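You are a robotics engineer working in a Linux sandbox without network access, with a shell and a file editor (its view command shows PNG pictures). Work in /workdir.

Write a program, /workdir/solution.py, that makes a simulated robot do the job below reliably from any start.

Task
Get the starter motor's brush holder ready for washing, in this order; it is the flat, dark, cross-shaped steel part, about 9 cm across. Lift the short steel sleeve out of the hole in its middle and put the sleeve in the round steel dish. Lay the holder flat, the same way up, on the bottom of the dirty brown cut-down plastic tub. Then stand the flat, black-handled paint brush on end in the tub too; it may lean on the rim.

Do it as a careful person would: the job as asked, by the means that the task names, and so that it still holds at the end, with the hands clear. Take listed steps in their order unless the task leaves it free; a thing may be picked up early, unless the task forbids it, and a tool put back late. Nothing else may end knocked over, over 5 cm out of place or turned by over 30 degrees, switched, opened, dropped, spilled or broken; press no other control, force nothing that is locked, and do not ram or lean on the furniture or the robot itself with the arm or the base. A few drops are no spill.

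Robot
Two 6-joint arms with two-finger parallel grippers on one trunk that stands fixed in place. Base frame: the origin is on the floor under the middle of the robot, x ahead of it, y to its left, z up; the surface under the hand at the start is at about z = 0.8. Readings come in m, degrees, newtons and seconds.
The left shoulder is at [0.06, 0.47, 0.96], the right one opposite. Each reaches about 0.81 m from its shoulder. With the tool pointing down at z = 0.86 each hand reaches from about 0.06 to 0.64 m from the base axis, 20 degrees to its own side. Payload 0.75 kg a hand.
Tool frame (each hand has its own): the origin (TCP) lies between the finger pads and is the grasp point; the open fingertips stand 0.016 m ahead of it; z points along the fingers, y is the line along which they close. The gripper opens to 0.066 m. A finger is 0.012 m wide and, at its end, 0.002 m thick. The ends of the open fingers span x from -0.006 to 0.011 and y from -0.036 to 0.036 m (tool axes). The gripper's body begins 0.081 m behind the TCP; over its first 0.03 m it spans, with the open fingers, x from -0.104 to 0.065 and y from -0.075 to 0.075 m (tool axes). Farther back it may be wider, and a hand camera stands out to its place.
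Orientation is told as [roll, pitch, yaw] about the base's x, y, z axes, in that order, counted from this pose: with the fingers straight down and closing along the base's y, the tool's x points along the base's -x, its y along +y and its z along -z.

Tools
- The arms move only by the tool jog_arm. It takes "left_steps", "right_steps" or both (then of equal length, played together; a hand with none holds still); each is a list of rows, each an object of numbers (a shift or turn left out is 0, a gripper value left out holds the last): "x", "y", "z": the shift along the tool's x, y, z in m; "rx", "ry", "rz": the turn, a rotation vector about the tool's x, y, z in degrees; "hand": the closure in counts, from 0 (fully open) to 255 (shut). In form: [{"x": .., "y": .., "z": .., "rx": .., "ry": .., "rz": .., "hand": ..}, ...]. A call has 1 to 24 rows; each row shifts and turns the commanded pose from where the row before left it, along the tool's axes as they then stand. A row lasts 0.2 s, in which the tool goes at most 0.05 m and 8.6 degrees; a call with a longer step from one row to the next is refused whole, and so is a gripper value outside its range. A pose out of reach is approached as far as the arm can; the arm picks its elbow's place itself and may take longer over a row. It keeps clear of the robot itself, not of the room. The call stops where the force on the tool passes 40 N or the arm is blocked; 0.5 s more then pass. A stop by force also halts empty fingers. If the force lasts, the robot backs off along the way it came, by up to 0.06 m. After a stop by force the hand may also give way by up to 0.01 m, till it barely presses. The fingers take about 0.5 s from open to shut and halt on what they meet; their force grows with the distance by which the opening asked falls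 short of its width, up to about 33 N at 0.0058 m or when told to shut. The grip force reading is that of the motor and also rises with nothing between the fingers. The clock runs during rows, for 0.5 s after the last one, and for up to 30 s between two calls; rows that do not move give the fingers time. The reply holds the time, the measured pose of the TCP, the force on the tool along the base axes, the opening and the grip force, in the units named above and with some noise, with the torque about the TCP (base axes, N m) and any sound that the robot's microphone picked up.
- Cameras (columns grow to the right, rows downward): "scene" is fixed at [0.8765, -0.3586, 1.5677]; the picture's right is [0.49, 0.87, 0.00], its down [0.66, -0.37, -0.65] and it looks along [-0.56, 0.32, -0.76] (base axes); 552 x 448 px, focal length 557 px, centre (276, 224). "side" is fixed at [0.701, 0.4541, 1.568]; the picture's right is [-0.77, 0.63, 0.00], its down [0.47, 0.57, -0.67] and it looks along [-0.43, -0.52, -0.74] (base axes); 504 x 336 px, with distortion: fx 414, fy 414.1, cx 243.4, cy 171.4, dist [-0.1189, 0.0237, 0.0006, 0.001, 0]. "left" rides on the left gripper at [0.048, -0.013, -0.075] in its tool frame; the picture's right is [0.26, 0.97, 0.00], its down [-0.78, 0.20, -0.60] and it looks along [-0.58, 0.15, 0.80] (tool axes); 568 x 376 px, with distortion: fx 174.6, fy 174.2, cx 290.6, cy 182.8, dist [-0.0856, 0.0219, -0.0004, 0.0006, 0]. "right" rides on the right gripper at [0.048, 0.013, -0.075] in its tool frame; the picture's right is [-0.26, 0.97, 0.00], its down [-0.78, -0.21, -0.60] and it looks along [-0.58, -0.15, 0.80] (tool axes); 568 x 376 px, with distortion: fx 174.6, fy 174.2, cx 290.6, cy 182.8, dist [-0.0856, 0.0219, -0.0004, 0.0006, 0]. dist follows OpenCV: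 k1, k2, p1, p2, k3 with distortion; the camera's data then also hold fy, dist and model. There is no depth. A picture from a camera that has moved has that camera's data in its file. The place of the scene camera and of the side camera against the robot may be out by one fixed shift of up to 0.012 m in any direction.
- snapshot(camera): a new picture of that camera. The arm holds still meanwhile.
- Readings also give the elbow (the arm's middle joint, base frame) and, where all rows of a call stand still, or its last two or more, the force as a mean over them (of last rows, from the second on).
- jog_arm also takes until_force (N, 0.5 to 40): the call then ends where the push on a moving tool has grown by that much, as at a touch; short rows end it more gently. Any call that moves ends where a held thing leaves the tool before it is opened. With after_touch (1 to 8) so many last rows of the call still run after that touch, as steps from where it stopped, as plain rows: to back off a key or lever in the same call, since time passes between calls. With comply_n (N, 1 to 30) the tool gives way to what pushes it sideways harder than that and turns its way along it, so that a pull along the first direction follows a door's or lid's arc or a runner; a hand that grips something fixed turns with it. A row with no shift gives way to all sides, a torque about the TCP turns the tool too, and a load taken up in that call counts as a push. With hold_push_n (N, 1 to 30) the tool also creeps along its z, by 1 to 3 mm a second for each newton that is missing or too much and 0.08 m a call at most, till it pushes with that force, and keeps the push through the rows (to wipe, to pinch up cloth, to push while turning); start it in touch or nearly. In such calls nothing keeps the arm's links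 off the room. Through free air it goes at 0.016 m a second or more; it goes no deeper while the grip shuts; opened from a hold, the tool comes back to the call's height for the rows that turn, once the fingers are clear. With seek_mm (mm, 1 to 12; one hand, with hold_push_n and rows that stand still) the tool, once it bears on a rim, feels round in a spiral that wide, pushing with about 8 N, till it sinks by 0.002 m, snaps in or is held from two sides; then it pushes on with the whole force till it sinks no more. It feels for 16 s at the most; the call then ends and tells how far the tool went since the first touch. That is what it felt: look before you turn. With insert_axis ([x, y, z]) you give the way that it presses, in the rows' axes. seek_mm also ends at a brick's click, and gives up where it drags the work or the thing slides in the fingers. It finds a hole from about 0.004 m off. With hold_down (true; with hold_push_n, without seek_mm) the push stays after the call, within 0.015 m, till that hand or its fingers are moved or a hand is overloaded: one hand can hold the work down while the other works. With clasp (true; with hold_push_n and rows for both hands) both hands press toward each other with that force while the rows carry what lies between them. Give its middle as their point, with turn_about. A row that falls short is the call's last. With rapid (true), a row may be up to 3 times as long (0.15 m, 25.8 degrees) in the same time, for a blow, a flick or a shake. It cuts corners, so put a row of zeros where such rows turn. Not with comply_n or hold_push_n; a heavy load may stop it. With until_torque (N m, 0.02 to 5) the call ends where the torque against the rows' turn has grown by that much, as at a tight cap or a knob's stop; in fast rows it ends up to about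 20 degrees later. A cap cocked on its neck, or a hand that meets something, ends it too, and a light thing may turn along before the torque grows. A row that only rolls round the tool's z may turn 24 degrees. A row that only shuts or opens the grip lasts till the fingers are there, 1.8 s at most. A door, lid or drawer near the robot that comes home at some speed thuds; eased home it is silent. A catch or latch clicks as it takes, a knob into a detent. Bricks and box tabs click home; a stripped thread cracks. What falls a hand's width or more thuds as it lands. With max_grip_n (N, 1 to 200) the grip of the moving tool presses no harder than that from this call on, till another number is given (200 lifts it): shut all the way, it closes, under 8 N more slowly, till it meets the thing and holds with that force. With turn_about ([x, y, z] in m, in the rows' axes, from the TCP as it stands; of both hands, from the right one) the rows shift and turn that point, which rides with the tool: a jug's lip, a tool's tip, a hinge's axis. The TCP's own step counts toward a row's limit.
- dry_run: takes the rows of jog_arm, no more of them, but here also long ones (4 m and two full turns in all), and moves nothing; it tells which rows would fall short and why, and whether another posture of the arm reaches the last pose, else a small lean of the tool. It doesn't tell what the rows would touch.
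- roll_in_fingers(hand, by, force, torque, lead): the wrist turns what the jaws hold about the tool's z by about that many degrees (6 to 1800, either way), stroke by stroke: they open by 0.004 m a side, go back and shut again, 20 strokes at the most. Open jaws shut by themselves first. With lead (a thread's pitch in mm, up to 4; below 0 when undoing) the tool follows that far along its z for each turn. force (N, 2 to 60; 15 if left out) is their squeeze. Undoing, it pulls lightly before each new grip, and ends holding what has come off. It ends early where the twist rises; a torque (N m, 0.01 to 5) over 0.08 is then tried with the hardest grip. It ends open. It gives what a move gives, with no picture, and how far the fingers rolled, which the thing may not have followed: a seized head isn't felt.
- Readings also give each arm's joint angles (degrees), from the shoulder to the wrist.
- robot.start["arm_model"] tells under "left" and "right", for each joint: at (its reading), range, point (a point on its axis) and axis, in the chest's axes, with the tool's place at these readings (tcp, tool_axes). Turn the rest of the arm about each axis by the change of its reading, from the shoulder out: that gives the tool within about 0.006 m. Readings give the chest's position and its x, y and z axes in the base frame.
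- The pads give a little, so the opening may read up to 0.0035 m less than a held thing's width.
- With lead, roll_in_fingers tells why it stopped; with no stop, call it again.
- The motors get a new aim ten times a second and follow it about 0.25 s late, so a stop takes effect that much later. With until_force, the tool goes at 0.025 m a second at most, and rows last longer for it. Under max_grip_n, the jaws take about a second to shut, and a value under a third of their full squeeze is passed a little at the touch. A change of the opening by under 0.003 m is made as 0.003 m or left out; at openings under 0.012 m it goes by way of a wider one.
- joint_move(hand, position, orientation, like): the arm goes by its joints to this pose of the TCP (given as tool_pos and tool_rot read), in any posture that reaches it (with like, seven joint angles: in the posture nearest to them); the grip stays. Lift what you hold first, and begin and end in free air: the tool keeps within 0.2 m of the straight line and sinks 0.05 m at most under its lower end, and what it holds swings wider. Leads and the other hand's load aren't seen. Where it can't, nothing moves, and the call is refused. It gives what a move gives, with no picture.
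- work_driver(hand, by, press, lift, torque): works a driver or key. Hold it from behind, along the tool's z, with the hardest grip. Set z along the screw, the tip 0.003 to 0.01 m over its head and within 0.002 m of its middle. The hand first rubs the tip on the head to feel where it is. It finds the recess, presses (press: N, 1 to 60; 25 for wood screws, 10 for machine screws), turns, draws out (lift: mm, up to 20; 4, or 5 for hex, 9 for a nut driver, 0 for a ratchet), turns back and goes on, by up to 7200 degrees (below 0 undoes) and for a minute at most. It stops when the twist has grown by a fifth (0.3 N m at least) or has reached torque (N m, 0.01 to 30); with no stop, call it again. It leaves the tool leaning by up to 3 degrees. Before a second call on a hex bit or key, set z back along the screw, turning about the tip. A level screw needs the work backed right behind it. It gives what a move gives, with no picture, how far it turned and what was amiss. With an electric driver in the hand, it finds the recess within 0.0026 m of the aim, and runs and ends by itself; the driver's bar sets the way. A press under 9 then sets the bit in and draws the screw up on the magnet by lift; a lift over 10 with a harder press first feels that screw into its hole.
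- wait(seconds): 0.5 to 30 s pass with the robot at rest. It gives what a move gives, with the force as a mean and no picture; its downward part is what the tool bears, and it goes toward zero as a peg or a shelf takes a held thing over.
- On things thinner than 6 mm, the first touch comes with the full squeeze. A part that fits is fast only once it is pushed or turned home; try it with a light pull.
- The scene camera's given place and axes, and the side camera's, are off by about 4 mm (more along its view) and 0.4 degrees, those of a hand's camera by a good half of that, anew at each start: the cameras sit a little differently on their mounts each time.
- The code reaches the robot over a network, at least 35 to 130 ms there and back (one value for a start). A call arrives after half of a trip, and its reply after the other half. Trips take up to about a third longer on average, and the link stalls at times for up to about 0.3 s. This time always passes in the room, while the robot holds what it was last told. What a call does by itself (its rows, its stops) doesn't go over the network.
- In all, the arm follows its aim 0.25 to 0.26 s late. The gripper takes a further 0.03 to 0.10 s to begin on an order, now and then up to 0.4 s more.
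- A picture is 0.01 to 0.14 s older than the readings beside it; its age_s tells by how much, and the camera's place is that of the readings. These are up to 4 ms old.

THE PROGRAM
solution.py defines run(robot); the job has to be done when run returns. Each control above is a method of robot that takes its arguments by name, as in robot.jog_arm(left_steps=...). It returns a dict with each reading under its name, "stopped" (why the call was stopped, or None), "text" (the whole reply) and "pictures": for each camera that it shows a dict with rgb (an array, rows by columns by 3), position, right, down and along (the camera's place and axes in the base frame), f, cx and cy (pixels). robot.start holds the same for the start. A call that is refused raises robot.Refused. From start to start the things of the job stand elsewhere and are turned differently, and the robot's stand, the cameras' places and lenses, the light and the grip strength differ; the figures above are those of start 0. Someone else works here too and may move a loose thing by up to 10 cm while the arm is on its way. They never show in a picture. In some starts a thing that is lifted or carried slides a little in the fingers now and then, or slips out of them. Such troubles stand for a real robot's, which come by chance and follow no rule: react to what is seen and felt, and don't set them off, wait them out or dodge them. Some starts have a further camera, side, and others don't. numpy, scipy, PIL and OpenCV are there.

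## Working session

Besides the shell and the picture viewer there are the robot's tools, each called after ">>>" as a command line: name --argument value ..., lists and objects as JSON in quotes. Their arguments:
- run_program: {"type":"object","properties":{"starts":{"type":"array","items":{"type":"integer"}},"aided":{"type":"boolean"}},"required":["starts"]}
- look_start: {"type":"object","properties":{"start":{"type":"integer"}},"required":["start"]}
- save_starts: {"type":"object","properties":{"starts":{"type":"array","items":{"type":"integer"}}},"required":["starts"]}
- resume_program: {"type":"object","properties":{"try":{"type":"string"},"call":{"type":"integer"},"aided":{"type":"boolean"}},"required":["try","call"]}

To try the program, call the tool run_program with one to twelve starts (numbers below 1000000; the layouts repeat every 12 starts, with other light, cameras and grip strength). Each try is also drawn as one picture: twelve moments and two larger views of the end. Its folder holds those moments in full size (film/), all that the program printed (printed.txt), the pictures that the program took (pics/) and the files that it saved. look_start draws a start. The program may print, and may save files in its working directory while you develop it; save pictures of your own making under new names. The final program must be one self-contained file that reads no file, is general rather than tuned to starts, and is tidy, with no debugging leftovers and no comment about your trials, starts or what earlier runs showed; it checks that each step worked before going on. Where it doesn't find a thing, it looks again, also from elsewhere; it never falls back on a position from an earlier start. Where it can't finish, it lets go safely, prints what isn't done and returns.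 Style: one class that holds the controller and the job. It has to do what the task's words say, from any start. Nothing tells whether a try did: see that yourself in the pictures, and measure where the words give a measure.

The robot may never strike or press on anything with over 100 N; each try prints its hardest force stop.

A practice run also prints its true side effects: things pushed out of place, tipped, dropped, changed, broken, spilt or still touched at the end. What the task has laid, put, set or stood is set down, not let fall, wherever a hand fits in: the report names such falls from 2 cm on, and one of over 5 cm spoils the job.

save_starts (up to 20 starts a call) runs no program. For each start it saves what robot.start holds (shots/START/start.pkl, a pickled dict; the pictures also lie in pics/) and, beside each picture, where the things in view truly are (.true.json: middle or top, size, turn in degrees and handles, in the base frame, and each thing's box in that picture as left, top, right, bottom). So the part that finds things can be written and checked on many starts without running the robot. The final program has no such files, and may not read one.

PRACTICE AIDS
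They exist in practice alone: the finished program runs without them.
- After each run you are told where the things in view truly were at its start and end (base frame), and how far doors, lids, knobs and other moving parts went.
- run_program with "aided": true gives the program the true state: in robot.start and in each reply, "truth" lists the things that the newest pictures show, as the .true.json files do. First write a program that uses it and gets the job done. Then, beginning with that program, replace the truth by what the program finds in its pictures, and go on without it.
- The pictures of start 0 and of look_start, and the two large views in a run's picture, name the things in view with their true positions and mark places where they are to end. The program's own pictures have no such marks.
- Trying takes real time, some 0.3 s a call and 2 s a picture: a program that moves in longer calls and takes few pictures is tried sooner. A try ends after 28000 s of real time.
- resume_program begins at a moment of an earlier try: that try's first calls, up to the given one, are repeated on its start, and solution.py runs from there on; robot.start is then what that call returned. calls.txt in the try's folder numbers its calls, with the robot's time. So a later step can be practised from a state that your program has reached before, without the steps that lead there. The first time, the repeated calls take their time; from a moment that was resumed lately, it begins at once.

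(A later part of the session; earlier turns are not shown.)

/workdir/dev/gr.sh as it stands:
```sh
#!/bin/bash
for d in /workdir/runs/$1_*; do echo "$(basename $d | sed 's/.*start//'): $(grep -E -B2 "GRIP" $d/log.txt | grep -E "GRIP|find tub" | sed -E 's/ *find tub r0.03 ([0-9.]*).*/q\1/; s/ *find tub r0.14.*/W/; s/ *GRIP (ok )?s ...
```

>>> run_program --starts '[140,135,126,119,121,130]' --aided true

```text
start 140: the program ran to its end; ended at 489 s after 218 calls; force stops 0; side effects: none; picture: runs/035_start140/film.png
truly, at the start (base frame, m): keeper sleeve middle [0.46, 0.0, 0.809], turned -90.0 degrees; dish top [0.525, 0.21, 0.814], turned -122.0 degrees; brush holder middle [0.46, 0.0, 0.806], turned -90.0 degrees; paint brush middle [0.469, -0.268, 0.806], turned -174.0 degrees; cut-down tub middle [0.584, -0.056, 0.837], turned -9.0 degrees; steel parts dish middle [0.525, 0.21, 0.821], turned -122.0 degrees
truly, at the end (base frame, m): keeper sleeve middle [0.527, 0.208, 0.823], turned -56.0 degrees; dish top [0.525, 0.21, 0.814], turned -122.0 degrees; brush holder middle [0.588, -0.034, 0.81], turned -132.0 degrees; paint brush middle [0.529, -0.046, 0.901], turned 3.0 degrees; cut-down tub middle [0.578, -0.043, 0.837], turned -6.0 degrees; steel parts dish middle [0.525, 0.21, 0.821], turned -122.0 degrees
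truly, parts that move: centre plate turns from 0 (shut) to 360 (open) degrees: 0 at the start, 0 to 0 on the way, 0 at the end; shift fork turns from 0 (shut) to 22 (open) degrees: -0 at the start, -0 to -0 on the way, -0 at the end; drive pinion slides from 0 (shut) to 15 (open) mm: -0 at the start, -0 to -0 on the way, -0 at the end; spring coil slides from 0 (shut) to 5 (open) mm: 0 at the start, 0 to 0 on the way, 0 at the end
Setback: the brush was not seen in its place.
Setback: the fingers missed the brush.
Setback: the fingers missed the brush.
Setback: the right arm was stopped: stopped in row 2 (right hand): the held thing left the tool; the commanded pose is now the measured one.
Setback: the brush slipped out of the fingers.
Setback: the fingers missed the brush.
Setback: the brush has to be taken in another grasp.

start 135: the program ran to its end; ended at 161 s after 83 calls; force stops 0; side effects: none; picture: runs/035_start135/film.png
truly, at the start (base frame, m): keeper sleeve middle [0.36, -0.05, 0.809], turned -90.0 degrees; dish top [0.436, 0.213, 0.814], turned 16.0 degrees; brush holder middle [0.36, -0.05, 0.806], turned -90.0 degrees; wash tub top [0.5, -0.03, 0.804], turned -90.0 degrees; paint brush middle [0.313, -0.278, 0.806], turned -156.0 degrees; cut-down tub middle [0.5, -0.03, 0.837], turned -90.0 degrees; steel parts dish middle [0.436, 0.213, 0.821], turned 16.0 degrees; scrap of emery cloth middle [0.612, -0.215, 0.806], its own corners [[0.596, -0.172, 0.805], [0.592, -0.257, 0.807], [0.629, -0.258, 0.806], [0.632, -0.174, 0.807]], 94% lying open; taped carton middle [0.655, 0.013, 0.818], turned -89.0 degrees
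truly, at the end (base frame, m): keeper sleeve middle [0.435, 0.208, 0.823], turned -58.0 degrees; dish top [0.436, 0.213, 0.814], turned 16.0 degrees; brush holder middle [0.511, -0.027, 0.81], turned -70.0 degrees; wash tub top [0.5, -0.035, 0.804], turned -92.0 degrees; paint brush middle [0.485, -0.083, 0.901], turned 70.0 degrees; cut-down tub middle [0.5, -0.035, 0.837], turned -92.0 degrees; steel parts dish middle [0.436, 0.213, 0.821], turned 16.0 degrees; tester switch middle [0.618, 0.482, 0.824], turned to -17.9 degrees (shut -18.0, open 18.0); carbon brush middle [0.628, -0.308, 0.811], turned -80.0 degrees; scrap of emery cloth middle [0.612, -0.215, 0.806], its own corners [[0.596, -0.172, 0.805], [0.592, -0.257, 0.807], [0.629, -0.258, 0.806], [0.632, -0.174, 0.807]], 94% lying open; carbon brush middle [0.64, -0.272, 0.811], turned 10.0 degrees
truly, parts that move: centre plate turns from 0 (shut) to 360 (open) degrees: 0 at the start, 0 to 0 on the way, 0 at the end; shift fork turns from 0 (shut) to 22 (open) degrees: -0 at the start, -0 to -0 on the way, -0 at the end; drive pinion slides from 0 (shut) to 15 (open) mm: -0 at the start, -0 to -0 on the way, -0 at the end; tester switch turns from -18 (shut) to 18 (open) degrees: -17.9 at the start, -17.9 to -17.9 on the way, -17.9 at the end; spring coil slides from 0 (shut) to 5 (open) mm: 0 at the start, 0 to 0 on the way, 0 at the end; spray trigger turns from 0 (shut) to 16 (open) degrees: -0 at the start, -0 to -0 on the way, -0 at the end

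start 126: the program ran to its end; ended at 192 s after 99 calls; force stops 0; side effects: none; picture: runs/035_start126/film.png
truly, at the start (base frame, m): keeper sleeve middle [0.36, -0.05, 0.809], turned -90.0 degrees; dish top [0.34, 0.155, 0.814], turned 54.0 degrees; brush holder middle [0.36, -0.05, 0.806], turned -90.0 degrees; wash tub top [0.5, -0.03, 0.804], turned -90.0 degrees; paint brush middle [0.361, -0.272, 0.806], turned 32.0 degrees; cut-down tub middle [0.5, -0.03, 0.837], turned -90.0 degrees; steel parts dish middle [0.34, 0.155, 0.821], turned 54.0 degrees; scrap of emery cloth middle [0.612, -0.215, 0.806], its own corners [[0.596, -0.172, 0.805], [0.592, -0.257, 0.807], [0.629, -0.258, 0.806], [0.632, -0.174, 0.807]], 94% lying open
truly, at the end (base frame, m): keeper sleeve middle [0.34, 0.154, 0.823], turned -80.0 degrees; dish top [0.34, 0.155, 0.814], turned 54.0 degrees; brush holder middle [0.508, -0.022, 0.81], turned -65.0 degrees; wash tub top [0.498, -0.031, 0.804], turned -92.0 degrees; paint brush middle [0.485, -0.079, 0.901], turned 74.0 degrees; cut-down tub middle [0.498, -0.031, 0.837], turned -92.0 degrees; steel parts dish middle [0.34, 0.155, 0.821], turned 54.0 degrees; tester switch middle [0.618, 0.482, 0.824], turned to -17.9 degrees (shut -18.0, open 18.0); carbon brush middle [0.628, -0.308, 0.811], turned -80.0 degrees; scrap of emery cloth middle [0.612, -0.215, 0.806], its own corners [[0.596, -0.172, 0.805], [0.592, -0.257, 0.807], [0.629, -0.258, 0.806], [0.632, -0.174, 0.807]], 94% lying open; carbon brush middle [0.64, -0.272, 0.811], turned 10.0 degrees
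truly, parts that move: centre plate turns from 0 (shut) to 360 (open) degrees: 0 at the start, 0 to 0 on the way, 0 at the end; shift fork turns from 0 (shut) to 22 (open) degrees: -0 at the start, -0 to -0 on the way, -0 at the end; drive pinion slides from 0 (shut) to 15 (open) mm: -0 at the start, -0 to -0 on the way, -0 at the end; tester switch turns from -18 (shut) to 18 (open) degrees: -17.9 at the start, -17.9 to -17.9 on the way, -17.9 at the end; spring coil slides from 0 (shut) to 5 (open) mm: 0 at the start, 0 to 0 on the way, 0 at the end
Setback: the brush has to be taken in another grasp.

start 119: the program ran to its end; ended at 154 s after 79 calls; force stops 0; side effects: none; picture: runs/035_start119/film.png
truly, at the start (base frame, m): keeper sleeve middle [0.41, 0.0, 0.809], turned -90.0 degrees; dish top [0.345, 0.269, 0.814], turned 178.0 degrees; brush holder middle [0.41, 0.0, 0.806], turned -90.0 degrees; paint brush middle [0.386, -0.168, 0.806], turned -56.0 degrees; cut-down tub middle [0.55, 0.02, 0.837], turned -90.0 degrees; steel parts dish middle [0.345, 0.269, 0.821], turned 178.0 degrees
truly, at the end (base frame, m): keeper sleeve middle [0.341, 0.268, 0.823], turned -82.0 degrees; dish top [0.345, 0.269, 0.814], turned 178.0 degrees; brush holder middle [0.565, 0.009, 0.81], turned -49.0 degrees; wash tub top [0.553, 0.017, 0.804], turned -88.0 degrees; paint brush middle [0.504, 0.011, 0.901], turned 8.0 degrees; cut-down tub middle [0.553, 0.017, 0.837], turned -88.0 degrees; steel parts dish middle [0.345, 0.269, 0.821], turned 178.0 degrees
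truly, parts that move: centre plate turns from 0 (shut) to 360 (open) degrees: 0 at the start, 0 to 0 on the way, 0 at the end; shift fork turns from 0 (shut) to 22 (open) degrees: -0 at the start, -0 to -0 on the way, -0 at the end; drive pinion slides from 0 (shut) to 15 (open) mm: -0 at the start, -0 to -0 on the way, -0 at the end; tester switch turns from -18 (shut) to 18 (open) degrees: -17.9 at the start, -17.9 to -17.9 on the way, -17.9 at the end; spring coil slides from 0 (shut) to 5 (open) mm: 0 at the start, 0 to 0 on the way, 0 at the end

start 121: the program ran to its end; ended at 168 s after 83 calls; force stops 0; side effects: none; picture: runs/035_start121/film.png
truly, at the start (base frame, m): keeper sleeve middle [0.41, -0.1, 0.809], turned -90.0 degrees; dish top [0.46, 0.146, 0.814], turned -27.0 degrees; brush holder middle [0.41, -0.1, 0.806], turned -90.0 degrees; wash tub top [0.532, -0.088, 0.804], turned -91.0 degrees; paint brush middle [0.525, -0.328, 0.806], turned 136.0 degrees; cut-down tub middle [0.532, -0.088, 0.837], turned -91.0 degrees; steel parts dish middle [0.46, 0.146, 0.821], turned -27.0 degrees; scrap of emery cloth middle [0.662, -0.265, 0.806], its own corners [[0.646, -0.222, 0.805], [0.642, -0.307, 0.807], [0.679, -0.308, 0.806], [0.682, -0.224, 0.807]], 94% lying open
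truly, at the end (base frame, m): keeper sleeve middle [0.459, 0.145, 0.823], turned -80.0 degrees; dish top [0.46, 0.146, 0.814], turned -27.0 degrees; brush holder middle [0.532, -0.074, 0.81], turned -61.0 degrees; wash tub top [0.524, -0.085, 0.804], turned -86.0 degrees; paint brush middle [0.517, -0.134, 0.9], turned 81.0 degrees; cut-down tub middle [0.524, -0.085, 0.837], turned -86.0 degrees; steel parts dish middle [0.46, 0.146, 0.821], turned -27.0 degrees; tester switch middle [0.668, 0.432, 0.824], turned to -17.9 degrees (shut -18.0, open 18.0)
truly, parts that move: centre plate turns from 0 (shut) to 360 (open) degrees: 0 at the start, 0 to 0 on the way, 0 at the end; shift fork turns from 0 (shut) to 22 (open) degrees: -0 at the start, -0 to -0 on the way, -0 at the end; drive pinion slides from 0 (shut) to 15 (open) mm: -0 at the start, -0 to -0 on the way, -0 at the end; spring coil slides from 0 (shut) to 5 (open) mm: 0 at the start, 0 to 0 on the way, 0 at the end; plier handle turns from 0 (shut) to 42 (open) degrees: 24.1 at the start, 24.1 to 24.1 on the way, 24.1 at the end; tester switch turns from -18 (shut) to 18 (open) degrees: -17.9 at the start, -17.9 to -17.9 on the way, -17.9 at the end

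start 130: the program ran to its end; ended at 219 s after 109 calls; force stops 0; side effects: none; picture: runs/035_start130/film.png
truly, at the start (base frame, m): keeper sleeve middle [0.41, -0.05, 0.809], turned -90.0 degrees; dish top [0.448, 0.187, 0.814], turned 129.0 degrees; brush holder middle [0.41, -0.05, 0.806], turned -90.0 degrees; wash tub top [0.518, -0.106, 0.804], turned 1.0 degrees; paint brush middle [0.419, -0.274, 0.806], turned 32.0 degrees; cut-down tub middle [0.518, -0.106, 0.837], turned 1.0 degrees; steel parts dish middle [0.448, 0.187, 0.821], turned 129.0 degrees; scrap of emery cloth middle [0.662, -0.215, 0.806], its own corners [[0.646, -0.172, 0.805], [0.642, -0.257, 0.807], [0.679, -0.258, 0.806], [0.682, -0.174, 0.807]], 94% lying open
truly, at the end (base frame, m): keeper sleeve middle [0.448, 0.184, 0.823], turned -61.0 degrees; dish top [0.448, 0.187, 0.814], turned 129.0 degrees; brush holder middle [0.552, -0.1, 0.81], turned -108.0 degrees; wash tub top [0.539, -0.108, 0.804], turned -23.0 degrees; paint brush middle [0.51, -0.153, 0.895], turned 79.0 degrees; cut-down tub middle [0.539, -0.108, 0.837], turned -23.0 degrees; steel parts dish middle [0.448, 0.187, 0.821], turned 129.0 degrees
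truly, parts that move: centre plate turns from 0 (shut) to 360 (open) degrees: 0 at the start, 0 to 0 on the way, 0 at the end; shift fork turns from 0 (shut) to 22 (open) degrees: -0 at the start, -0 to -0 on the way, -0 at the end; drive pinion slides from 0 (shut) to 15 (open) mm: -0 at the start, -0 to -0 on the way, -0 at the end; spring coil slides from 0 (shut) to 5 (open) mm: 0 at the start, 0 to 0 on the way, 0 at the end; tester switch turns from -18 (shut) to 18 (open) degrees: -17.9 at the start, -17.9 to -17.9 on the way, -17.9 at the end
Setback: the brush has to be taken in another grasp.
Setback: the tub is not where it was.
```

```bash
cd /workdir && dev/gr.sh 034; python dev/t_foot.py 034
```

```text
034_*:  => 
grep: /workdir/runs/034_*/log.txt: No such file or directory
grep: /workdir/runs/034_*/log.txt: No such file or directory
```

```bash
cd /workdir && dev/gr.sh 035; python dev/t_foot.py 035; grep -n -A60 "ATTEMPT brush" runs/035_start140/log.txt | sed -n 22,75p | cut -c1-170
```

```text
119: q1.56  37/142a1 T 39/143a1 L5 f28 z-1 t0 | q1.59  45/142a-0 T 48/142a-2 L9 f26 z-1 t0  => 104 0.804
121: q1.65  33/139a4 T 37/143a3 L5 f25 z-1 t0 | q1.82  42/138a1 T 45/142a0 L9 f23 z-1 t0 | q1.81  44/138a1 T 49/141a-1 L11 f23 z-1 t0  => 106 0.804
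126: q1.76  32/148a-1 T 36/143a1 L5 f24 z0 t0 | q1.61  41/148a-1 T 44/142a1 L8 f25 z-1 t0 | q1.57  45/146a-0 T 48/141a1 L10 f24 z-1 t0  => 105 0.804
130: q1.78  43/145a22 T 47/143a23 L12 f17 z3 t0 | q1.91  47/142a17 T 50/140a18 L16 f12 z2 t0 | q1.89  49/141a13 T 51/140a13 L18 f9 z2 t0 | q1.89  47/141a12 T 50/140a12 L17 f10 z1 t0  => 118 0.803
135: q1.72  34/141a0 T 38/143a0 L5 f26 z-1 t0 | q1.77  42/140a-0 T 47/142a-1 L9 f25 z-1 t0 | q1.78  44/140a-0 T 47/142a-1 L9 f25 z-1 t0  => 104 0.804
140: q1.33    GRIP LOST seen 37/146a1 T 27/142a5 L-4 f36 z-1 t0 | q1.80  45/134a2 T 48/143a2 L8 f29 z0 t0  => 104 0.804
035_start119 // f38z-1L-2 f41z-1L-4 f25z0L-5 f25z0L-5 f28z-1L4 f26z-1L9 => f26z0L14 holder -9 at 30
035_start121 // f43z1L-9 f43z1L-9 f43z0L-9 f31z0L-10 f32z0L-10 f25z-1L5 f23z-1L9 f23z-1L11 => f21z0L16 holder -13 at 38
035_start126 // f41z-1L-6 f42z0L-8 f25z1L-8 f27z1L-8 f24z0L5 f25z-1L8 f24z-1L10 => f23z0L15 holder -12 at 37
035_start130 // f31z0L1 f32z4L1 f11z7L1 f11z7L1 f7z3L15 f6z2L18 f6z2L19 f8z1L18 f8z2L18 => f11z-1L26 holder -12 at 16
035_start135 // f44z-1L-7 f44z-1L-7 f43z3L-8 f27z2L-8 f27z2L-8 f26z-1L5 f25z-1L9 f25z-1L9 => f25z0L14 holder -11 at 41
035_start140 // f40z-1L-8 f40z-1L-8 f36z-1L-15 f36z-1L-15 f36z-1L-4 => f49z-1L-55 holder -10 at 25 // f40z3L-6 f39z1L-6 f39z1L-6 f39z1L-6 f31z0L-6 f33z0L-6 f29z0L8 => f26z0L14 holder -11 at 36
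126-      find tub r0.03 1.79 [580.7 -54.3 801.5] yaw -0.3 slope 1.1 next [] 0.1s
127-   NOTE foot r 161.6 z 110.5 az -128 lean -32.2 | centre err [8.4 2.5 4.7] lean err 0.8
128-         TRUE brush [0.599, -0.048, 0.989] yaw -160.0 tilt 63 z [0.898, 1.079]
129- 60 straight r t114 at [ 619.  -45. 1029.] err [ 0.6 -0.1 -1.1] [ 0.5  0.2 -0.4] q [ 42.  48.  29. -18.  59.  26.] F [-23.4, -23.1, -9.7] w 0.0133 
130-         TRUE brush [0.6, -0.043, 0.922] yaw -161.0 tilt 64 z [0.831, 1.014]
131- 61 straight r t117 at [621. -42. 963.] err [2.4 1.8 2.8] [ 0.  -0.6 -0.1] q [ 42.  46.  47. -23.  44.  33.] F [3.4, 3.7, 7.3] w 0.0133 
132- 62 look right
133-      find tub r0.03 1.14 [583.  -56.9 801.1] yaw -0.3 slope 1.5 next [0.76] 0.1s
134-      find tub r0.14 0.65 [ 663.1 -151.1  801.6] yaw -0.2 slope 4.2 next [0.57, 0.54] 0.0s
135-   NOTE foot r 19.7 z 32.3 az -172 lean -25.2 | centre err [5.5 3.5 3.5] lean err 0.8
136-         TRUE holder [0.578, -0.042, 0.81] yaw -137.0 tilt 0 z [0.804, 0.817]
137-         TRUE brush [0.546, -0.059, 0.916] yaw -166.0 tilt 81 z [0.817, 1.015]
138-         TRUE tub [0.571, -0.053, 0.837] yaw -7.0 tilt 0 z [0.8, 0.874]
139-         TRUE brush [0.542, -0.062, 0.916] yaw -166.0 tilt 83 z [0.817, 1.015]
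140- 64 straight r t124 at [552. -72. 960.] err [-1.7  0.3 -7.1] [-0.5  1.  -0.6] q [  47.   27.   93. -101.   24.  114.] F [15.6, 13.3, -6.7] w 0.0133 
141-   NOTE foot r 49.8 z 17.1 az -160 lean -6.0 | centre err [-8.3 -4.2  3. ] lean err 1.0
142-         TRUE holder [0.573, -0.042, 0.81] yaw -136.0 tilt 0 z [0.804, 0.817]
143-         TRUE brush [0.541, -0.06, 0.902] yaw -169.0 tilt 82 z [0.803, 1.001]
144-         TRUE tub [0.567, -0.053, 0.837] yaw -6.0 tilt 0 z [0.8, 0.874]
145- 65 straight r t127 at [552. -71. 946.] err [-2.2  0.1  7.8] [-1.  -0.1 -0.3] q [  47.   29.   94. -110.   25.  124.] F [-4.4, -4.6, 9.9] w 0.0129 
146-   NOTE foot r 46.7 z 2.8 az -161 lean -4.9 | centre err [-10.4  -5.3   2.9] lean err 3.1
147- 66 straight r t128 at [552. -71. 946.] err [-2.   0.4 -4. ] [-0.6  0.7 -0.3] q [  47.   29.   94. -106.   25.  120.] F [-7.7, -11.2, 3.4] w 0.0129 
148-   NOTE foot r 48.4 z 2.9 az -161 lean -5.7 | centre err [-10.6  -5.4   3. ] lean err 2.3
149-         TRUE holder [0.577, -0.041, 0.81] yaw -135.0 tilt 0 z [0.804, 0.817]
150-         TRUE brush [0.559, -0.054, 0.9] yaw -163.0 tilt 75 z [0.803, 0.998]
151-         TRUE tub [0.57, -0.052, 0.837] yaw -5.0 tilt 0 z [0.8, 0.874]
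152- 67 straight r t131 at [574. -62. 943.] err [-3.4  1.  -4.4] [-1.   1.1 -0.2] q [  45.   32.   87. -101.   22.  114.] F [-12.2, -11.2, 3.2] w 0.0129 
153-   NOTE foot r 25.4 z 0.6 az -165 lean -6.1 | centre err [-3.8 -1.1  2.6] lean err 8.9
154- 68 straight r t133 at [576. -61. 943.] err [-1.7  1.7 -0.5] [-0.9  0.5 -0.2] q [  45.   33.   87. -103.   23.  115.] F [-10.3, -12.4, 4.2] w 0.0129 
155-   NOTE foot r 22.5 z 0.4 az -166 lean -5.5 | centre err [-1.9 -0.2  2.4] lean err 9.5
156-         TRUE brush [0.541, -0.058, 0.902] yaw -170.0 tilt 86 z [0.803, 1.001]
157- 69 straight r t136 at [550. -72. 947.] err [-1.2  0.6  0.6] [-0.8  0.4 -0.6] q [  48.   33.   99. -137.   42.  150.] F [1.3, 0.7, 7.5] w 0.0133 
158-   NOTE foot r 14.0 z 5.2 az -161 lean 9.6 | centre err [ 0.2 -3.6  4.3] lean err 13.6
159- 70 look right
160-      find tub r0.03 1.33 [580.  -67.  798.7] yaw -0.3 slope 1.6 next [1.09, 0.89] 0.1s
161-   GRIP LOST seen 37/146a1 true 27/142a5 L-4 f36 z-1 t0
162-         TRUE brush [0.54, -0.057, 0.902] yaw -165.0 tilt 86 z [0.804, 1.001]
163-         TRUE holder [0.58, -0.039, 0.81] yaw -135.0 tilt 0 z [0.804, 0.817]
164-         TRUE brush [0.602, -0.036, 0.865] yaw -157.0 tilt 35 z [0.803, 0.928]
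165-         TRUE tub [0.573, -0.05, 0.837] yaw -6.0 tilt 0 z [0.8, 0.874]
--
187:ATTEMPT brush
188-PLAN brush right side 0 tilt 15 flip 0 pick 0.08 place inf
189- 83 swing    l t172 at [ 279.  402. 1028.] err [-0.5  2.  -1.7] [-0.  -0.2 -0.1] q [ 17. -24. 117.   0.  87.   2.] F [10.8, -5.7, 3.9] w 0.066 
190- 85 swing    r t179 at [ 580.  -43. 1012.] err [1.2 2.4 1.5] [ 0.1  0.4 -0.1] q [  45.   31.   69.  -34.   30. -138.] F [-13.3, -14.1, -1.0] w 0.0401 
191- 86 look right
192-      find brush r0.03 1.48 [604.3 -41.1 859.4] yaw -157.6 slope 39.9 next [] 0.2s
193- 87 straight r t182 at [605. -30. 945.] err [-7.1  9.7  1.3] [ 0.9  0.2 -0.3] q [  44.   40.   66.  -38.   24. -132.] F [-13.2, -13.8, 1.5] w 0.0401 
194- 88 look right
195-      find brush r0.03 1.43 [606.3 -42.  860.1] yaw -157.7 slope 39.8 next [] 0.2s
196- 89 straight r t185 at [618. -32. 908.] err [-1.8  5.1  1.9] [ 0.5  0.3 -0. ] q [  42.   45.   65.  -42.   22. -127.] F [-10.7, -10.7, 4.0] w 0.0401 
197- 90 look right
198-      find brush r0.03 1.40 [607.3 -43.  861.6] yaw -158.4 slope 39.8 next [] 0.1s
199- 91 straight r t188 at [632. -32. 889.] err [-0.4  1.  -2.5] [-0.  -0.5 -0.2] q [  42.   49.   60.  -39.   23. -130.] F [-13.8, -11.7, 2.8] w 0.0401 
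```

```bash
cd /workdir && awk '/ATTEMPT brush/{n++} n>=2' runs/035_start130/log.txt | grep -v "TRUE holder" | sed -n '14,75p' | cut -c1-175
```

```text
 74 grip 0.000 r t144 at [ 354. -306.  803.] err [1.7 1.6 1.3] [0.3 0.6 0.1] q [ 44.   8. 146. -96.  24. -45.] F [-2.2, -1.2, 0.4] w 0.0132 
         TRUE brush [0.391, -0.288, 0.832] yaw 8.0 tilt 2 z [0.824, 0.839]
 75 straight r t147 at [ 351. -311.  828.] err [ 0.5  0.2 -1.7] [ 0.1  0.4 -0.1] q [ 44.   2. 146. -78.  24. -64.] F [-0.8, -1.3, -8.7] w 0.0132 
         TRUE brush [0.392, -0.288, 0.851] yaw 8.0 tilt 2 z [0.843, 0.858]
 76 straight r t148 at [ 351. -311.  845.] err [ 0.5 -0.3 -1.9] [ 0.1  0.2 -0.7] q [ 44.  -2. 145. -70.  25. -74.] F [0.1, -0.6, -10.1] w 0.0132 
         TRUE brush [0.566, -0.226, 0.96] yaw -106.0 tilt 81 z [0.861, 1.058]
 77 swing    r t154 at [ 572. -225. 1014.] err [-2.7 -2.  -2.3] [-0.5  0.1 -0.4] q [ 12.  26.  71.  44.  66. -70.] F [-21.6, -3.2, -5.5] w 0.0132 
 78 look right
      find tub r0.03 0.75 [505.2 -68.1 807.8] yaw 0.1 slope 9.7 next [0.74, 0.73] 0.1s
      find tub r0.14 0.96 [518.6 -54.2 815.3] yaw 0.0 slope 8.8 next [0.93, 0.55] 0.0s
SETBACK the tub is not where it was
ATTEMPT brush
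         TRUE brush [0.564, -0.223, 0.985] yaw -110.0 tilt 82 z [0.887, 1.084]
 79 straight r t156 at [ 570. -223. 1040.] err [-2.2  1.4 -0.2] [-0.8 -1.   0.2] q [ 12.  25.  68.  44.  69. -67.] F [-1.0, 0.6, -10.9] w 0.0132 
         TRUE brush [0.253, -0.418, 1.003] yaw -158.0 tilt 41 z [0.932, 1.073]
 80 swing    r t159 at [ 278. -398. 1029.] err [-1.8  1.6 -0.7] [-1.4 -0.1 -0.2] q [ 17. -24. 116.   1.  87.   2.] F [13.0, 2.9, 4.5] w 0.0132 
 81 swing    l t164 at [462. -65. 948.] err [1.2 1.2 0.8] [ 0.4 -0.2 -0.2] q [ 53.  41.  54.  -1.  49. 142.] F [-15.6, 20.3, -3.4] w 0.0659 
 82 look left
      find tub rall 1.83 [ 511.4 -111.9  808. ] yaw -0.0 slope 1.8 next [0.71, 0.7] 0.1s
         TRUE brush [0.251, -0.419, 1.002] yaw -157.0 tilt 41 z [0.932, 1.072]
 83 swing    l t169 at [ 282.  400. 1031.] err [ 1.5 -0.   0.6] [ 0.2 -0.5 -0.4] q [ 17. -24. 116.   0.  87.   3.] F [11.2, -5.3, 4.5] w 0.0659 
         TRUE brush [0.562, -0.215, 0.978] yaw -87.0 tilt 78 z [0.879, 1.077]
 84 swing    r t173 at [ 565. -209. 1029.] err [-2.2 -2.6 -1.2] [-0.4  0.3 -0.1] q [ 16.  24.  69.  37.  65. -64.] F [-21.8, -5.1, -4.7] w 0.0132 
 85 look right
      find tub r0.03 1.33 [513.2 -83.7 827.9] yaw 0.2 slope 7.6 next [0.89, 0.88] 0.1s
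      find tub r0.14 0.97 [515.  -61.8 814.6] yaw -0.0 slope 2.9 next [0.88, 0.61] 0.0s
   NOTE foot r 151.0 z 82.7 az -76 lean -18.7 | centre err [-6.2 -2.   1.6] lean err -6.7
         TRUE brush [0.519, -0.11, 1.011] yaw -131.0 tilt 89 z [0.912, 1.11]
 86 straight r t176 at [ 525. -115. 1065.] err [-1.4 -0.4 -1.8] [-0.2  0.2  0.2] q [ 24.  21.  73.  47.  57. -59.] F [13.2, 5.5, -1.3] w 0.0132 
         TRUE brush [0.513, -0.099, 0.946] yaw -74.0 tilt 90 z [0.847, 1.044]
 87 straight r t179 at [ 521. -105.  999.] err [-0.6  1.   1.6] [-0.3 -0.2 -0.9] q [ 26.  23.  82.  54.  48. -71.] F [4.7, 0.1, 5.9] w 0.0132 
 88 look right
      find tub r0.03 1.60 [509.5 -95.  815.1] yaw 0.1 slope 6.9 next [1.06, 0.98] 0.1s
   NOTE foot r 8.0 z 42.8 az -116 lean -7.3 | centre err [ 4.7  0.5 -1.5] lean err -7.3
         TRUE brush [0.495, -0.135, 0.922] yaw 72.0 tilt 91 z [0.823, 1.02]
 89 straight r t184 at [ 506. -144.  975.] err [-0.5  0.7 -1.8] [-0.3  0.3 -0.4] q [ 22.  19.  95.  63.  46. -85.] F [18.6, 7.6, -1.6] w 0.0132 
   NOTE foot r 46.2 z 22.2 az -110 lean -5.3 | centre err [ 8.9 -2.8  2.3] lean err -6.3
         TRUE brush [0.494, -0.129, 0.902] yaw 69.0 tilt 91 z [0.804, 1.001]
 90 straight r t186 at [ 505. -139.  958.] err [-0.1  1.9  9.8] [-0.3 -0.8 -0.5] q [ 22.  21.  97.  68.  44. -90.] F [2.8, -1.3, 10.4] w 0.0132 
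   NOTE foot r 40.8 z 4.3 az -111 lean -4.2 | centre err [10.6 -5.3  4.6] lean err -5.2
         TRUE brush [0.491, -0.131, 0.907] yaw 110.0 tilt 91 z [0.808, 1.005]
         TRUE tub [0.515, -0.104, 0.837] yaw -1.0 tilt 0 z [0.8, 0.874]
 91 straight r t188 at [ 504. -139.  963.] err [-1.9  2.1  0.5] [-0.7 -0.4  0.2] q [ 22.  20.  96.  66.  45. -88.] F [-1.3, 1.3, -10.0] w 0.0132 
   NOTE foot r 42.4 z 8.9 az -116 lean -4.6 | centre err [ 9.1 -4.1  4.1] lean err -5.6
         TRUE brush [0.5, -0.106, 0.909] yaw 90.0 tilt 91 z [0.811, 1.008]
         TRUE tub [0.517, -0.099, 0.837] yaw -5.0 tilt 0 z [0.8, 0.874]
 92 straight r t190 at [ 512. -115.  965.] err [-1.9  2.3  2.3] [-0.4 -0.4  0.3] q [ 25.  23.  92.  64.  44. -84.] F [-16.4, -9.1, -0.5] w 0.0132 
   NOTE foot r 17.6 z 8.7 az -124 lean -4.6 | centre err [10.6 -0.3  1.9] lean err -5.6
 93 straight r t192 at [ 513. -115.  964.] err [-1.2  2.1  6. ] [-0.3 -0.5 -0. ] q [ 25.  23.  92.  65.  44. -84.] F [-0.9, -1.6, 8.6] w 0.0132 
   NOTE foot r 16.6 z 8.4 az -121 lean -4.5 | centre err [11.4 -0.1  1.6] lean err -5.5
         TRUE brush [0.487, -0.117, 0.904] yaw 79.0 tilt 105 z [0.807, 1.002]
         TRUE tub [0.518, -0.094, 0.837] yaw -8.0 tilt 0 z [0.8, 0.874]
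 94 straight r t195 at [ 502. -142.  960.] err [-2.1  2.1  1.6] [-0.8  0.1  0. ] q [  20.   22.  105.   95.   49. -116.] F [3.1, 2.3, 5.6] w 0.0132 
   NOTE foot r 11.4 z 8.0 az -132 lean 9.9 | centre err [18.3 -1.6  5.1] lean err -5.1
 95 look right
      find tub r0.03 1.78 [ 527.7 -100.8  816.3] yaw 0.1 slope 5.7 next [1.13, 1.04] 0.1s
   GRIP ok seen 43/145a22 true 47/143a23 L12 f17 z3 t0
         TRUE brush [0.49, -0.122, 0.902] yaw 79.0 tilt 108 z [0.806, 0.998]
 96 straight r t198 at [ 506. -150.  957.] err [-3.4  3.1  1.1] [-1.  -0.2 -0.1] q [  18.   23.  106.   99.   52. -122.] F [3.0, 1.8, 5.6] w 0.0132 
   NOTE foot r 19.7 z 4.7 az -168 lean 14.5 | centre err [1.8 0.2 2.1] lean err -3.5
 97 look right
      find tub r0.03 1.91 [ 529.3 -101.5  817.5] yaw 0.1 slope 5.5 next [1.21, 0.99] 0.1s
```

```bash
cd /workdir && ls && wc -l src/*.py && cat src/00_head.py src/10_init.py src/20_arm.py
```

```text
dev
pics
runs
shots
solution.py
src
start0
  157 src/00_head.py
   12 src/10_init.py
  163 src/20_arm.py
  203 src/30_vision.py
  115 src/40_plan.py
  121 src/50_find.py
  315 src/60_job.py
 1086 total
"""Get a starter motor's brush holder ready for washing.

The sleeve goes from the holder into the steel dish, the holder into the tub, and the paint
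brush is stood in the tub after it. Things are found by matching their edges: roughly in the
fixed cameras, then exactly in the camera of the hand that is about to touch them, which
cancels the error of that arm's readings. Poses are 4 x 4 matrices in the base frame, lengths
are in metres and angles in degrees. A hand's pose is that of the point between its finger tips.
"""
from collections import namedtuple
from itertools import chain, product
from types import SimpleNamespace

import cv2
import numpy as np
from scipy import ndimage
from scipy.spatial import distance
from scipy.spatial.transform import Rotation

TABLE = 0.8
BENCH = (0.20, 0.72, -0.52, 0.46)       # x and y range in which things are looked for
SIDE = {"left": -1, "right": 1}
JOINTS = [0, 1, 3, 4, 5, 6]             # the readings that belong to real joints
TIPS = np.array([0.0035, 0.0, 0.016])   # the finger tips in the tool frame
OPEN = 0.066
STRETCH = 0.599                         # the farthest that a wrist is taken from its shoulder
BEARABLE = 1.6                          # the most strain that a plan may have
DETOUR = 4.0                            # the strain that is worth setting a thing down to take it anew
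HOPELESS = 14.0                         # the strain from which nothing is tried
SURE, LIKELY = 1.35, 1.1                # the quality of a fit that finds a thing, and that follows it
LEANING = 20                            # from this slope on, a thing does not lie flat
STEEPEST = 35                           # the most that the brush may lean
ATTEMPTS = 8
# How far friction and weight leave each joint from its aim, when its angle grows and when it shrinks,
# and how much that changes for each metre that the wrist is held out.
LAG = np.array([[-0.2, -1.15, -0.45, -0.1, -0.1, -0.3], [0.0, -0.4, 0.3, 0.3, 0.4, 0.1]])
SAG = np.array([[0, 1.45, 0, 0, 0, 0], [0, 4.6, 0, 0, 0, 0]])

SLEEVE = SimpleNamespace(radius=0.015, wall=0.0026, height=0.018)
HOLDER = SimpleNamespace(outer=0.0368, half=0.0086, wall=0.0016, height=0.0128)
TUB = SimpleNamespace(radius=0.0555, height=0.074, floor=0.004, floor_radius=0.051)
DISH = SimpleNamespace(radius=0.0745, height=0.042, floor=0.0138, floor_radius=0.0626)
CUPS = {"tub": TUB, "dish": DISH}
BRUSH = SimpleNamespace(length=0.197, width=0.042, thickness=0.013)
FOOT_LIMIT = np.sqrt(TUB.floor_radius ** 2 - BRUSH.width ** 2 / 4)    # how far out the brush fits on the tub's floor
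RIM_LIMIT = 0.0495                      # and how far out at its rim
GRIP_OUT = 0.045                        # and how far out its grip is when it leans well
YAWS = {"sleeve": [0], "holder": range(-45, 45, 5), "tub": [0], "dish": [0], "brush": range(0, 360, 3)}


def shift(x=0.0, y=0.0, z=0.0):
    pose = np.eye(4)
    pose[:3, 3] = x, y, z
    return pose


def turn(axes, *angles):
    """Turns about the named axes, each about the axis as the turns before left it."""
    pose = np.eye(4)
    pose[:3, :3] = Rotation.from_euler(axes.upper(), np.squeeze(angles), degrees=True).as_matrix()
    return pose


def nudge(step):
    """The pose for a shift and a rotation vector."""
    pose = shift(*step[:3])
    pose[:3, :3] = Rotation.from_rotvec(step[3:], degrees=True).as_matrix()
    return pose


def between(first, second):
    """The shift and rotation vector from one pose to another, in the first one's axes."""
    change = np.linalg.inv(first) @ second
    return np.r_[change[:3, 3], Rotation.from_matrix(change[:3, :3]).as_rotvec(degrees=True)]


def apply(pose, points):
    return np.asarray(points) @ pose[:3, :3].T + pose[:3, 3]


def bearing(vector):
    return np.degrees(np.arctan2(vector[1], vector[0]))


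def wrap(angle):
    return (angle + 180) % 360 - 180


def slope(pose):
    """How far a pose's z axis is from upright."""
    return np.degrees(np.arccos(np.clip(pose[2, 2], -1, 1)))


def level(pose, height=0.0):
    """The pose made upright, at a height over the table."""
    return shift(*pose[:2, 3], TABLE + height) @ turn("z", bearing(pose[:2, 0]))


def apart(first, second):
    """The level distance between two poses."""
    return np.hypot(*(first[:2, 3] - second[:2, 3]))


def pointing(tilt, roll=0):
    """A hand that points down, with its fingers swung toward +x by tilt and rolled about themselves."""
    return turn("yz", 180 - tilt, roll)


def standing(out, height, lean, face=0):
    """The brush with its foot in the tub, so far out along x and up from the floor, leaning toward +x."""
    return shift(out, 0, TUB.floor + height) @ turn("yzy", lean, face, 90) @ np.linalg.inv(FOOT)


def grid(xs, ys, zs):
    return np.stack(np.meshgrid(xs, ys, zs), -1).reshape(-1, 3)


def line(start, end, count, width=0.0):
    """Samples of an edge, as rows of point, direction and width (above 0 for a bright strip)."""
    start, end = np.array(start, float), np.array(end, float)
    along = (end - start) / np.linalg.norm(end - start)
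    return np.array([np.r_[point, along, width] for point in np.linspace(start, end, count)])


def ring(radius, height, count, width=0.0):
    angles = np.linspace(0, 2 * np.pi, count, endpoint=False)
    return np.array([[radius * np.cos(a), radius * np.sin(a), height, -np.sin(a), np.cos(a), 0, width]
                     for a in angles])


def placed(pose, edges):
    return np.c_[apply(pose, edges[:, :3]), edges[:, 3:6] @ pose[:3, :3].T, edges[:, 6]]


# The end of the bristles, seen from the brush.
FOOT = shift(BRUSH.length / 2, 0, BRUSH.thickness / 2)

# Points that enclose each thing.
OUTLINES = {
    "sleeve": grid((-0.015, 0.015), (-0.015, 0.015), (0, SLEEVE.height)),
    "holder": grid((-0.037, 0, 0.037), (-0.037, 0, 0.037), 0),
    "brush": grid(np.linspace(-0.0985, 0.0985, 12), (-0.021, 0.021), 0.0065),
    "tub": ring(TUB.radius, TUB.height, 16)[:, :3],
    "dish": ring(DISH.radius, DISH.height, 16)[:, :3],
}


# A step puts the thing name into the cup goal: by one of its grasps, along one of its ways, which place follows.
# It is checked from an outlook (height of the point looked at, elevation, distance) by find and is_right.
Step = namedtuple("Step", "name goal grasps ways place outlook find is_right")


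class Setback(Exception):
    """An attempt at a step went wrong, and another may be made."""


class WashJob:
    """Controls both arms and does the job."""

    def __init__(self, robot):
        self.robot = robot
        self.reading = robot.start
        self.shapes = self.make_shapes()
        self.arms = {name: self.make_arm(name) for name in SIDE}
        self.cameras = list(robot.start["pictures"])
        self.places = {}        # the pose in which each thing was last seen
        self.lost = {"dish", "tub", "holder", "brush"}      # the things that have to be looked for
        self.bench = []         # points at which things were seen to lie on the bench
        self.load = None        # what a hand holds, and how
        self.inside = {}        # the pose of each thing that was seen in a cup, seen from that cup

    # ---------------------------------------------------------------- arms

    def call(self, control, **arguments):
        try:
            return control(**arguments)
        except self.robot.Refused as refusal:
            raise Setback(f"a call was refused: {refusal}") from refusal

    def make_arm(self, name):
        """An arm's measures and limits, the aim of its joints and the mount of its camera."""
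        start = self.robot.start
        model = start["arm_model"][name]
        shoulder, elbow, wrist = (np.array(model["point"][i]) for i in (1, 3, 5))
        upper = np.linalg.norm(elbow - shoulder)
        arm = SimpleNamespace(
            name=name, side=SIDE[name], shoulder=shoulder + start["chest position"], upper=upper,
            crank=np.degrees(np.arccos((elbow - shoulder)[2] / upper)) - model["at"][1],
            fore=np.linalg.norm(wrist - elbow),
            to_tips=TIPS + [0, 0, np.linalg.norm(model["tcp"] - wrist)],
            limits=np.array(model["range"])[JOINTS], lag=LAG.copy(), parked=False)
        arm.aim = self.joints(arm)
        arm.given_mount = np.linalg.inv(self.hand(arm)) @ self.camera_pose(start["pictures"][name])
        arm.mount = arm.given_mount.copy()
        arm.points = self.hand_points(arm)
        return arm

    def hand(self, arm):
        """The hand's pose as it is read."""
        roll, pitch, yaw = self.reading[f"{arm.name}_tool_rot"]
        return shift(*self.reading[f"{arm.name}_tool_pos"]) @ turn("zyx", yaw, pitch, roll) \
            @ turn("y", 180) @ shift(*TIPS)

    def joints(self, arm):
        return np.array(self.reading[f"{arm.name}_joint angles"], float)[JOINTS]

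    def width(self, arm):
        return self.reading[f"{arm.name}_width"]

    @staticmethod
    def forward(arm, q):
        """The hand pose for these joint angles."""
        waist = shift(*arm.shoulder) @ turn("z", arm.side * q[0])
        elbow = waist @ turn("y", q[1] + arm.crank) @ shift(z=arm.upper) @ turn("y", q[2] - arm.crank)
        return elbow @ shift(z=arm.fore) @ turn("zyz", arm.side * q[3], q[4], arm.side * q[5]) \
            @ shift(*arm.to_tips)

    @staticmethod
    def inverse(arm, pose):
        """The joint angles for a hand pose, elbow up; beyond its reach the arm is stretched."""
        wrist = apply(pose, -arm.to_tips) - arm.shoulder
        cosine = (wrist @ wrist - arm.upper ** 2 - arm.fore ** 2) / (2 * arm.upper * arm.fore)
        bend = np.arccos(np.clip(cosine, -1, 1))
        upper = np.arctan2(np.hypot(*wrist[:2]), wrist[2]) \
            - np.arctan2(arm.fore * np.sin(bend), arm.upper + arm.fore * np.cos(bend))
        upper, bend = np.degrees([upper, bend])
        rest = turn("zy", bearing(wrist), upper + bend).T @ pose
        return np.array([arm.side * bearing(wrist), upper - arm.crank, bend + arm.crank,
                         arm.side * bearing(rest[:2, 2]), slope(rest),
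                         arm.side * bearing([-rest[2, 0], rest[2, 1]])])

    @staticmethod
    def stretch(arm, pose):
        """How far the wrist is from the shoulder at a hand pose."""
        return np.linalg.norm(apply(pose, -arm.to_tips) - arm.shoulder)

    def within_reach(self, arm, pose):
        """The pose, leaned about the finger tips as far as the arm needs to get there."""
        for _ in range(50):
            if self.stretch(arm, pose) <= STRETCH:
                break
            axis = np.cross(arm.to_tips, apply(np.linalg.inv(pose), arm.shoulder))
            pose = pose @ nudge(np.r_[0, 0, 0, -0.5 * axis / np.linalg.norm(axis)])
        return pose

    def drive(self, arm, path, opening=None, touching=False, **options):
        """Lead the joints along a path, each aimed ahead by what its friction holds it back."""
        before = self.joints(arm)
        path = np.unwrap(np.vstack([before, path]), period=360, axis=0)
        path = np.clip(path, arm.limits[:, 0] + 1, arm.limits[:, 1] - 1)
        way, aims = np.zeros(6), []
        for index in range(1, len(path)):
            ahead = path[min(index + 1, len(path) - 1)] - path[index - 1]
            way = np.where(np.abs(ahead) > 0.06, np.sign(ahead), way)
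            wrist = apply(self.forward(arm, path[index]), -arm.to_tips) - arm.shoulder
            lags = arm.lag + SAG * np.hypot(*wrist[:2])
            lag = lags.mean(0) + way * (lags[0] - lags[1]) / 2
            aims += [path[index] - lag] if aims else [before - lag, path[index] - lag]
        self.send(arm, aims + aims[-1:], opening, **options)
        if not touching:
            after = self.joints(arm)
            moved = ((after - before) * way > 0.15) & (np.abs(after - path[-1]) < 2)
            arm.lag += 0.5 * (after - arm.aim - lags) * (moved & (way == [[1], [-1]]))
            arm.lag = np.clip(arm.lag, LAG - 0.8, LAG + 0.8)

    def send(self, arm, aims, opening=None, **options):
        """Turn joint aims into rows of jog_arm and play them."""
        rows, last = [], self.forward(arm, arm.aim) @ shift(*-TIPS)
        for aim in aims:
            goal = self.forward(arm, aim) @ shift(*-TIPS)
            step = between(last, goal)
            count = int(max(np.linalg.norm(step[:3]) / 0.048, np.linalg.norm(step[3:]) / 8.4)) + 1
            for left in range(count, 0, -1):
                step = between(last, goal) / left
                rows.append(dict(zip(("x", "y", "z", "rx", "ry", "rz"), map(float, step))))
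                last = last @ nudge(step)
        if opening is not None:
            rows[0]["hand"] = float(np.clip(255 * (1 - opening / OPEN), 0, 255))
        arm.aim, arm.parked = np.array(aims[-1]), False
        for first in range(0, len(rows), 24):
            self.reading = self.call(self.robot.jog_arm, **{f"{arm.name}_steps": rows[first:first + 24]}, **options)
            if self.reading["stopped"]:
                arm.aim = self.joints(arm)
                raise Setback(f"the {arm.name} arm was stopped: {self.reading['stopped']}")

    def fingers(self, arm, opening, **options):
        """Stop pressing on whatever the hand touches, then move the fingers."""
        self.drive(arm, [self.joints(arm)], touching=True)
        self.send(arm, [arm.aim] * 7, opening, **options)

    def straight(self, arm, goal, pace=0.02, **options):
        """Move the hand along a straight line, by pace in each row."""
        start = self.forward(arm, self.joints(arm))
        step = between(start, self.within_reach(arm, goal))
        count = int(max(np.linalg.norm(step[:3]) / pace, np.linalg.norm(step[3:]) / 5)) + 1
        path = [self.inverse(arm, start @ nudge(step * k / count)) for k in range(1, count + 1)]
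        self.drive(arm, path, **options)

    def swing(self, arm, goal, pace=0.03, **options):
        """Move the hand with all joints turning evenly, raised wherever it would pass too low."""
        start, end = self.joints(arm), self.inverse(arm, self.within_reach(arm, goal))
        poses = [self.forward(arm, q) for q in np.linspace(start, end, 7)]
        steps = np.array([between(a, b) for a, b in zip(poses, poses[1:])])
        count = int(6 * max(np.linalg.norm(steps[:, :3], axis=1).max() / pace,
                            np.linalg.norm(steps[:, 3:], axis=1).max() / 7.5)) + 1
        path = np.linspace(start, end, count + 1)
        for q in path[:-1]:
            for _ in range(40):
                if self.headroom(arm, self.forward(arm, q)) >= 0:
                    break
                q[1] -= 0.4
        self.drive(arm, path, **options)

    def rise(self, arm):
        """Lift the hand straight up till it is free to swing."""
        for _ in range(3):
            hand = self.hand(arm)
            lack = -self.headroom(arm, hand)
            if lack > 0.003:
                self.straight(arm, shift(z=lack + 0.004) @ hand, pace=0.01, touching=True)

    def park(self, arm):
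        """Take a hand out of the way of the other one and of the fixed cameras."""
        if not arm.parked:
            self.swing(arm, shift(0.28, -0.40 * arm.side, 1.03) @ turn("z", 15 * arm.side) @ pointing(0), pace=0.04)
            arm.parked = True

    def bring(self, arm, goal, **options):
        """Swing one hand to a pose, with the other one out of its way."""
        for other in self.arms.values():
            if other is not arm:
                self.park(other)
        self.swing(arm, goal, **options)
```

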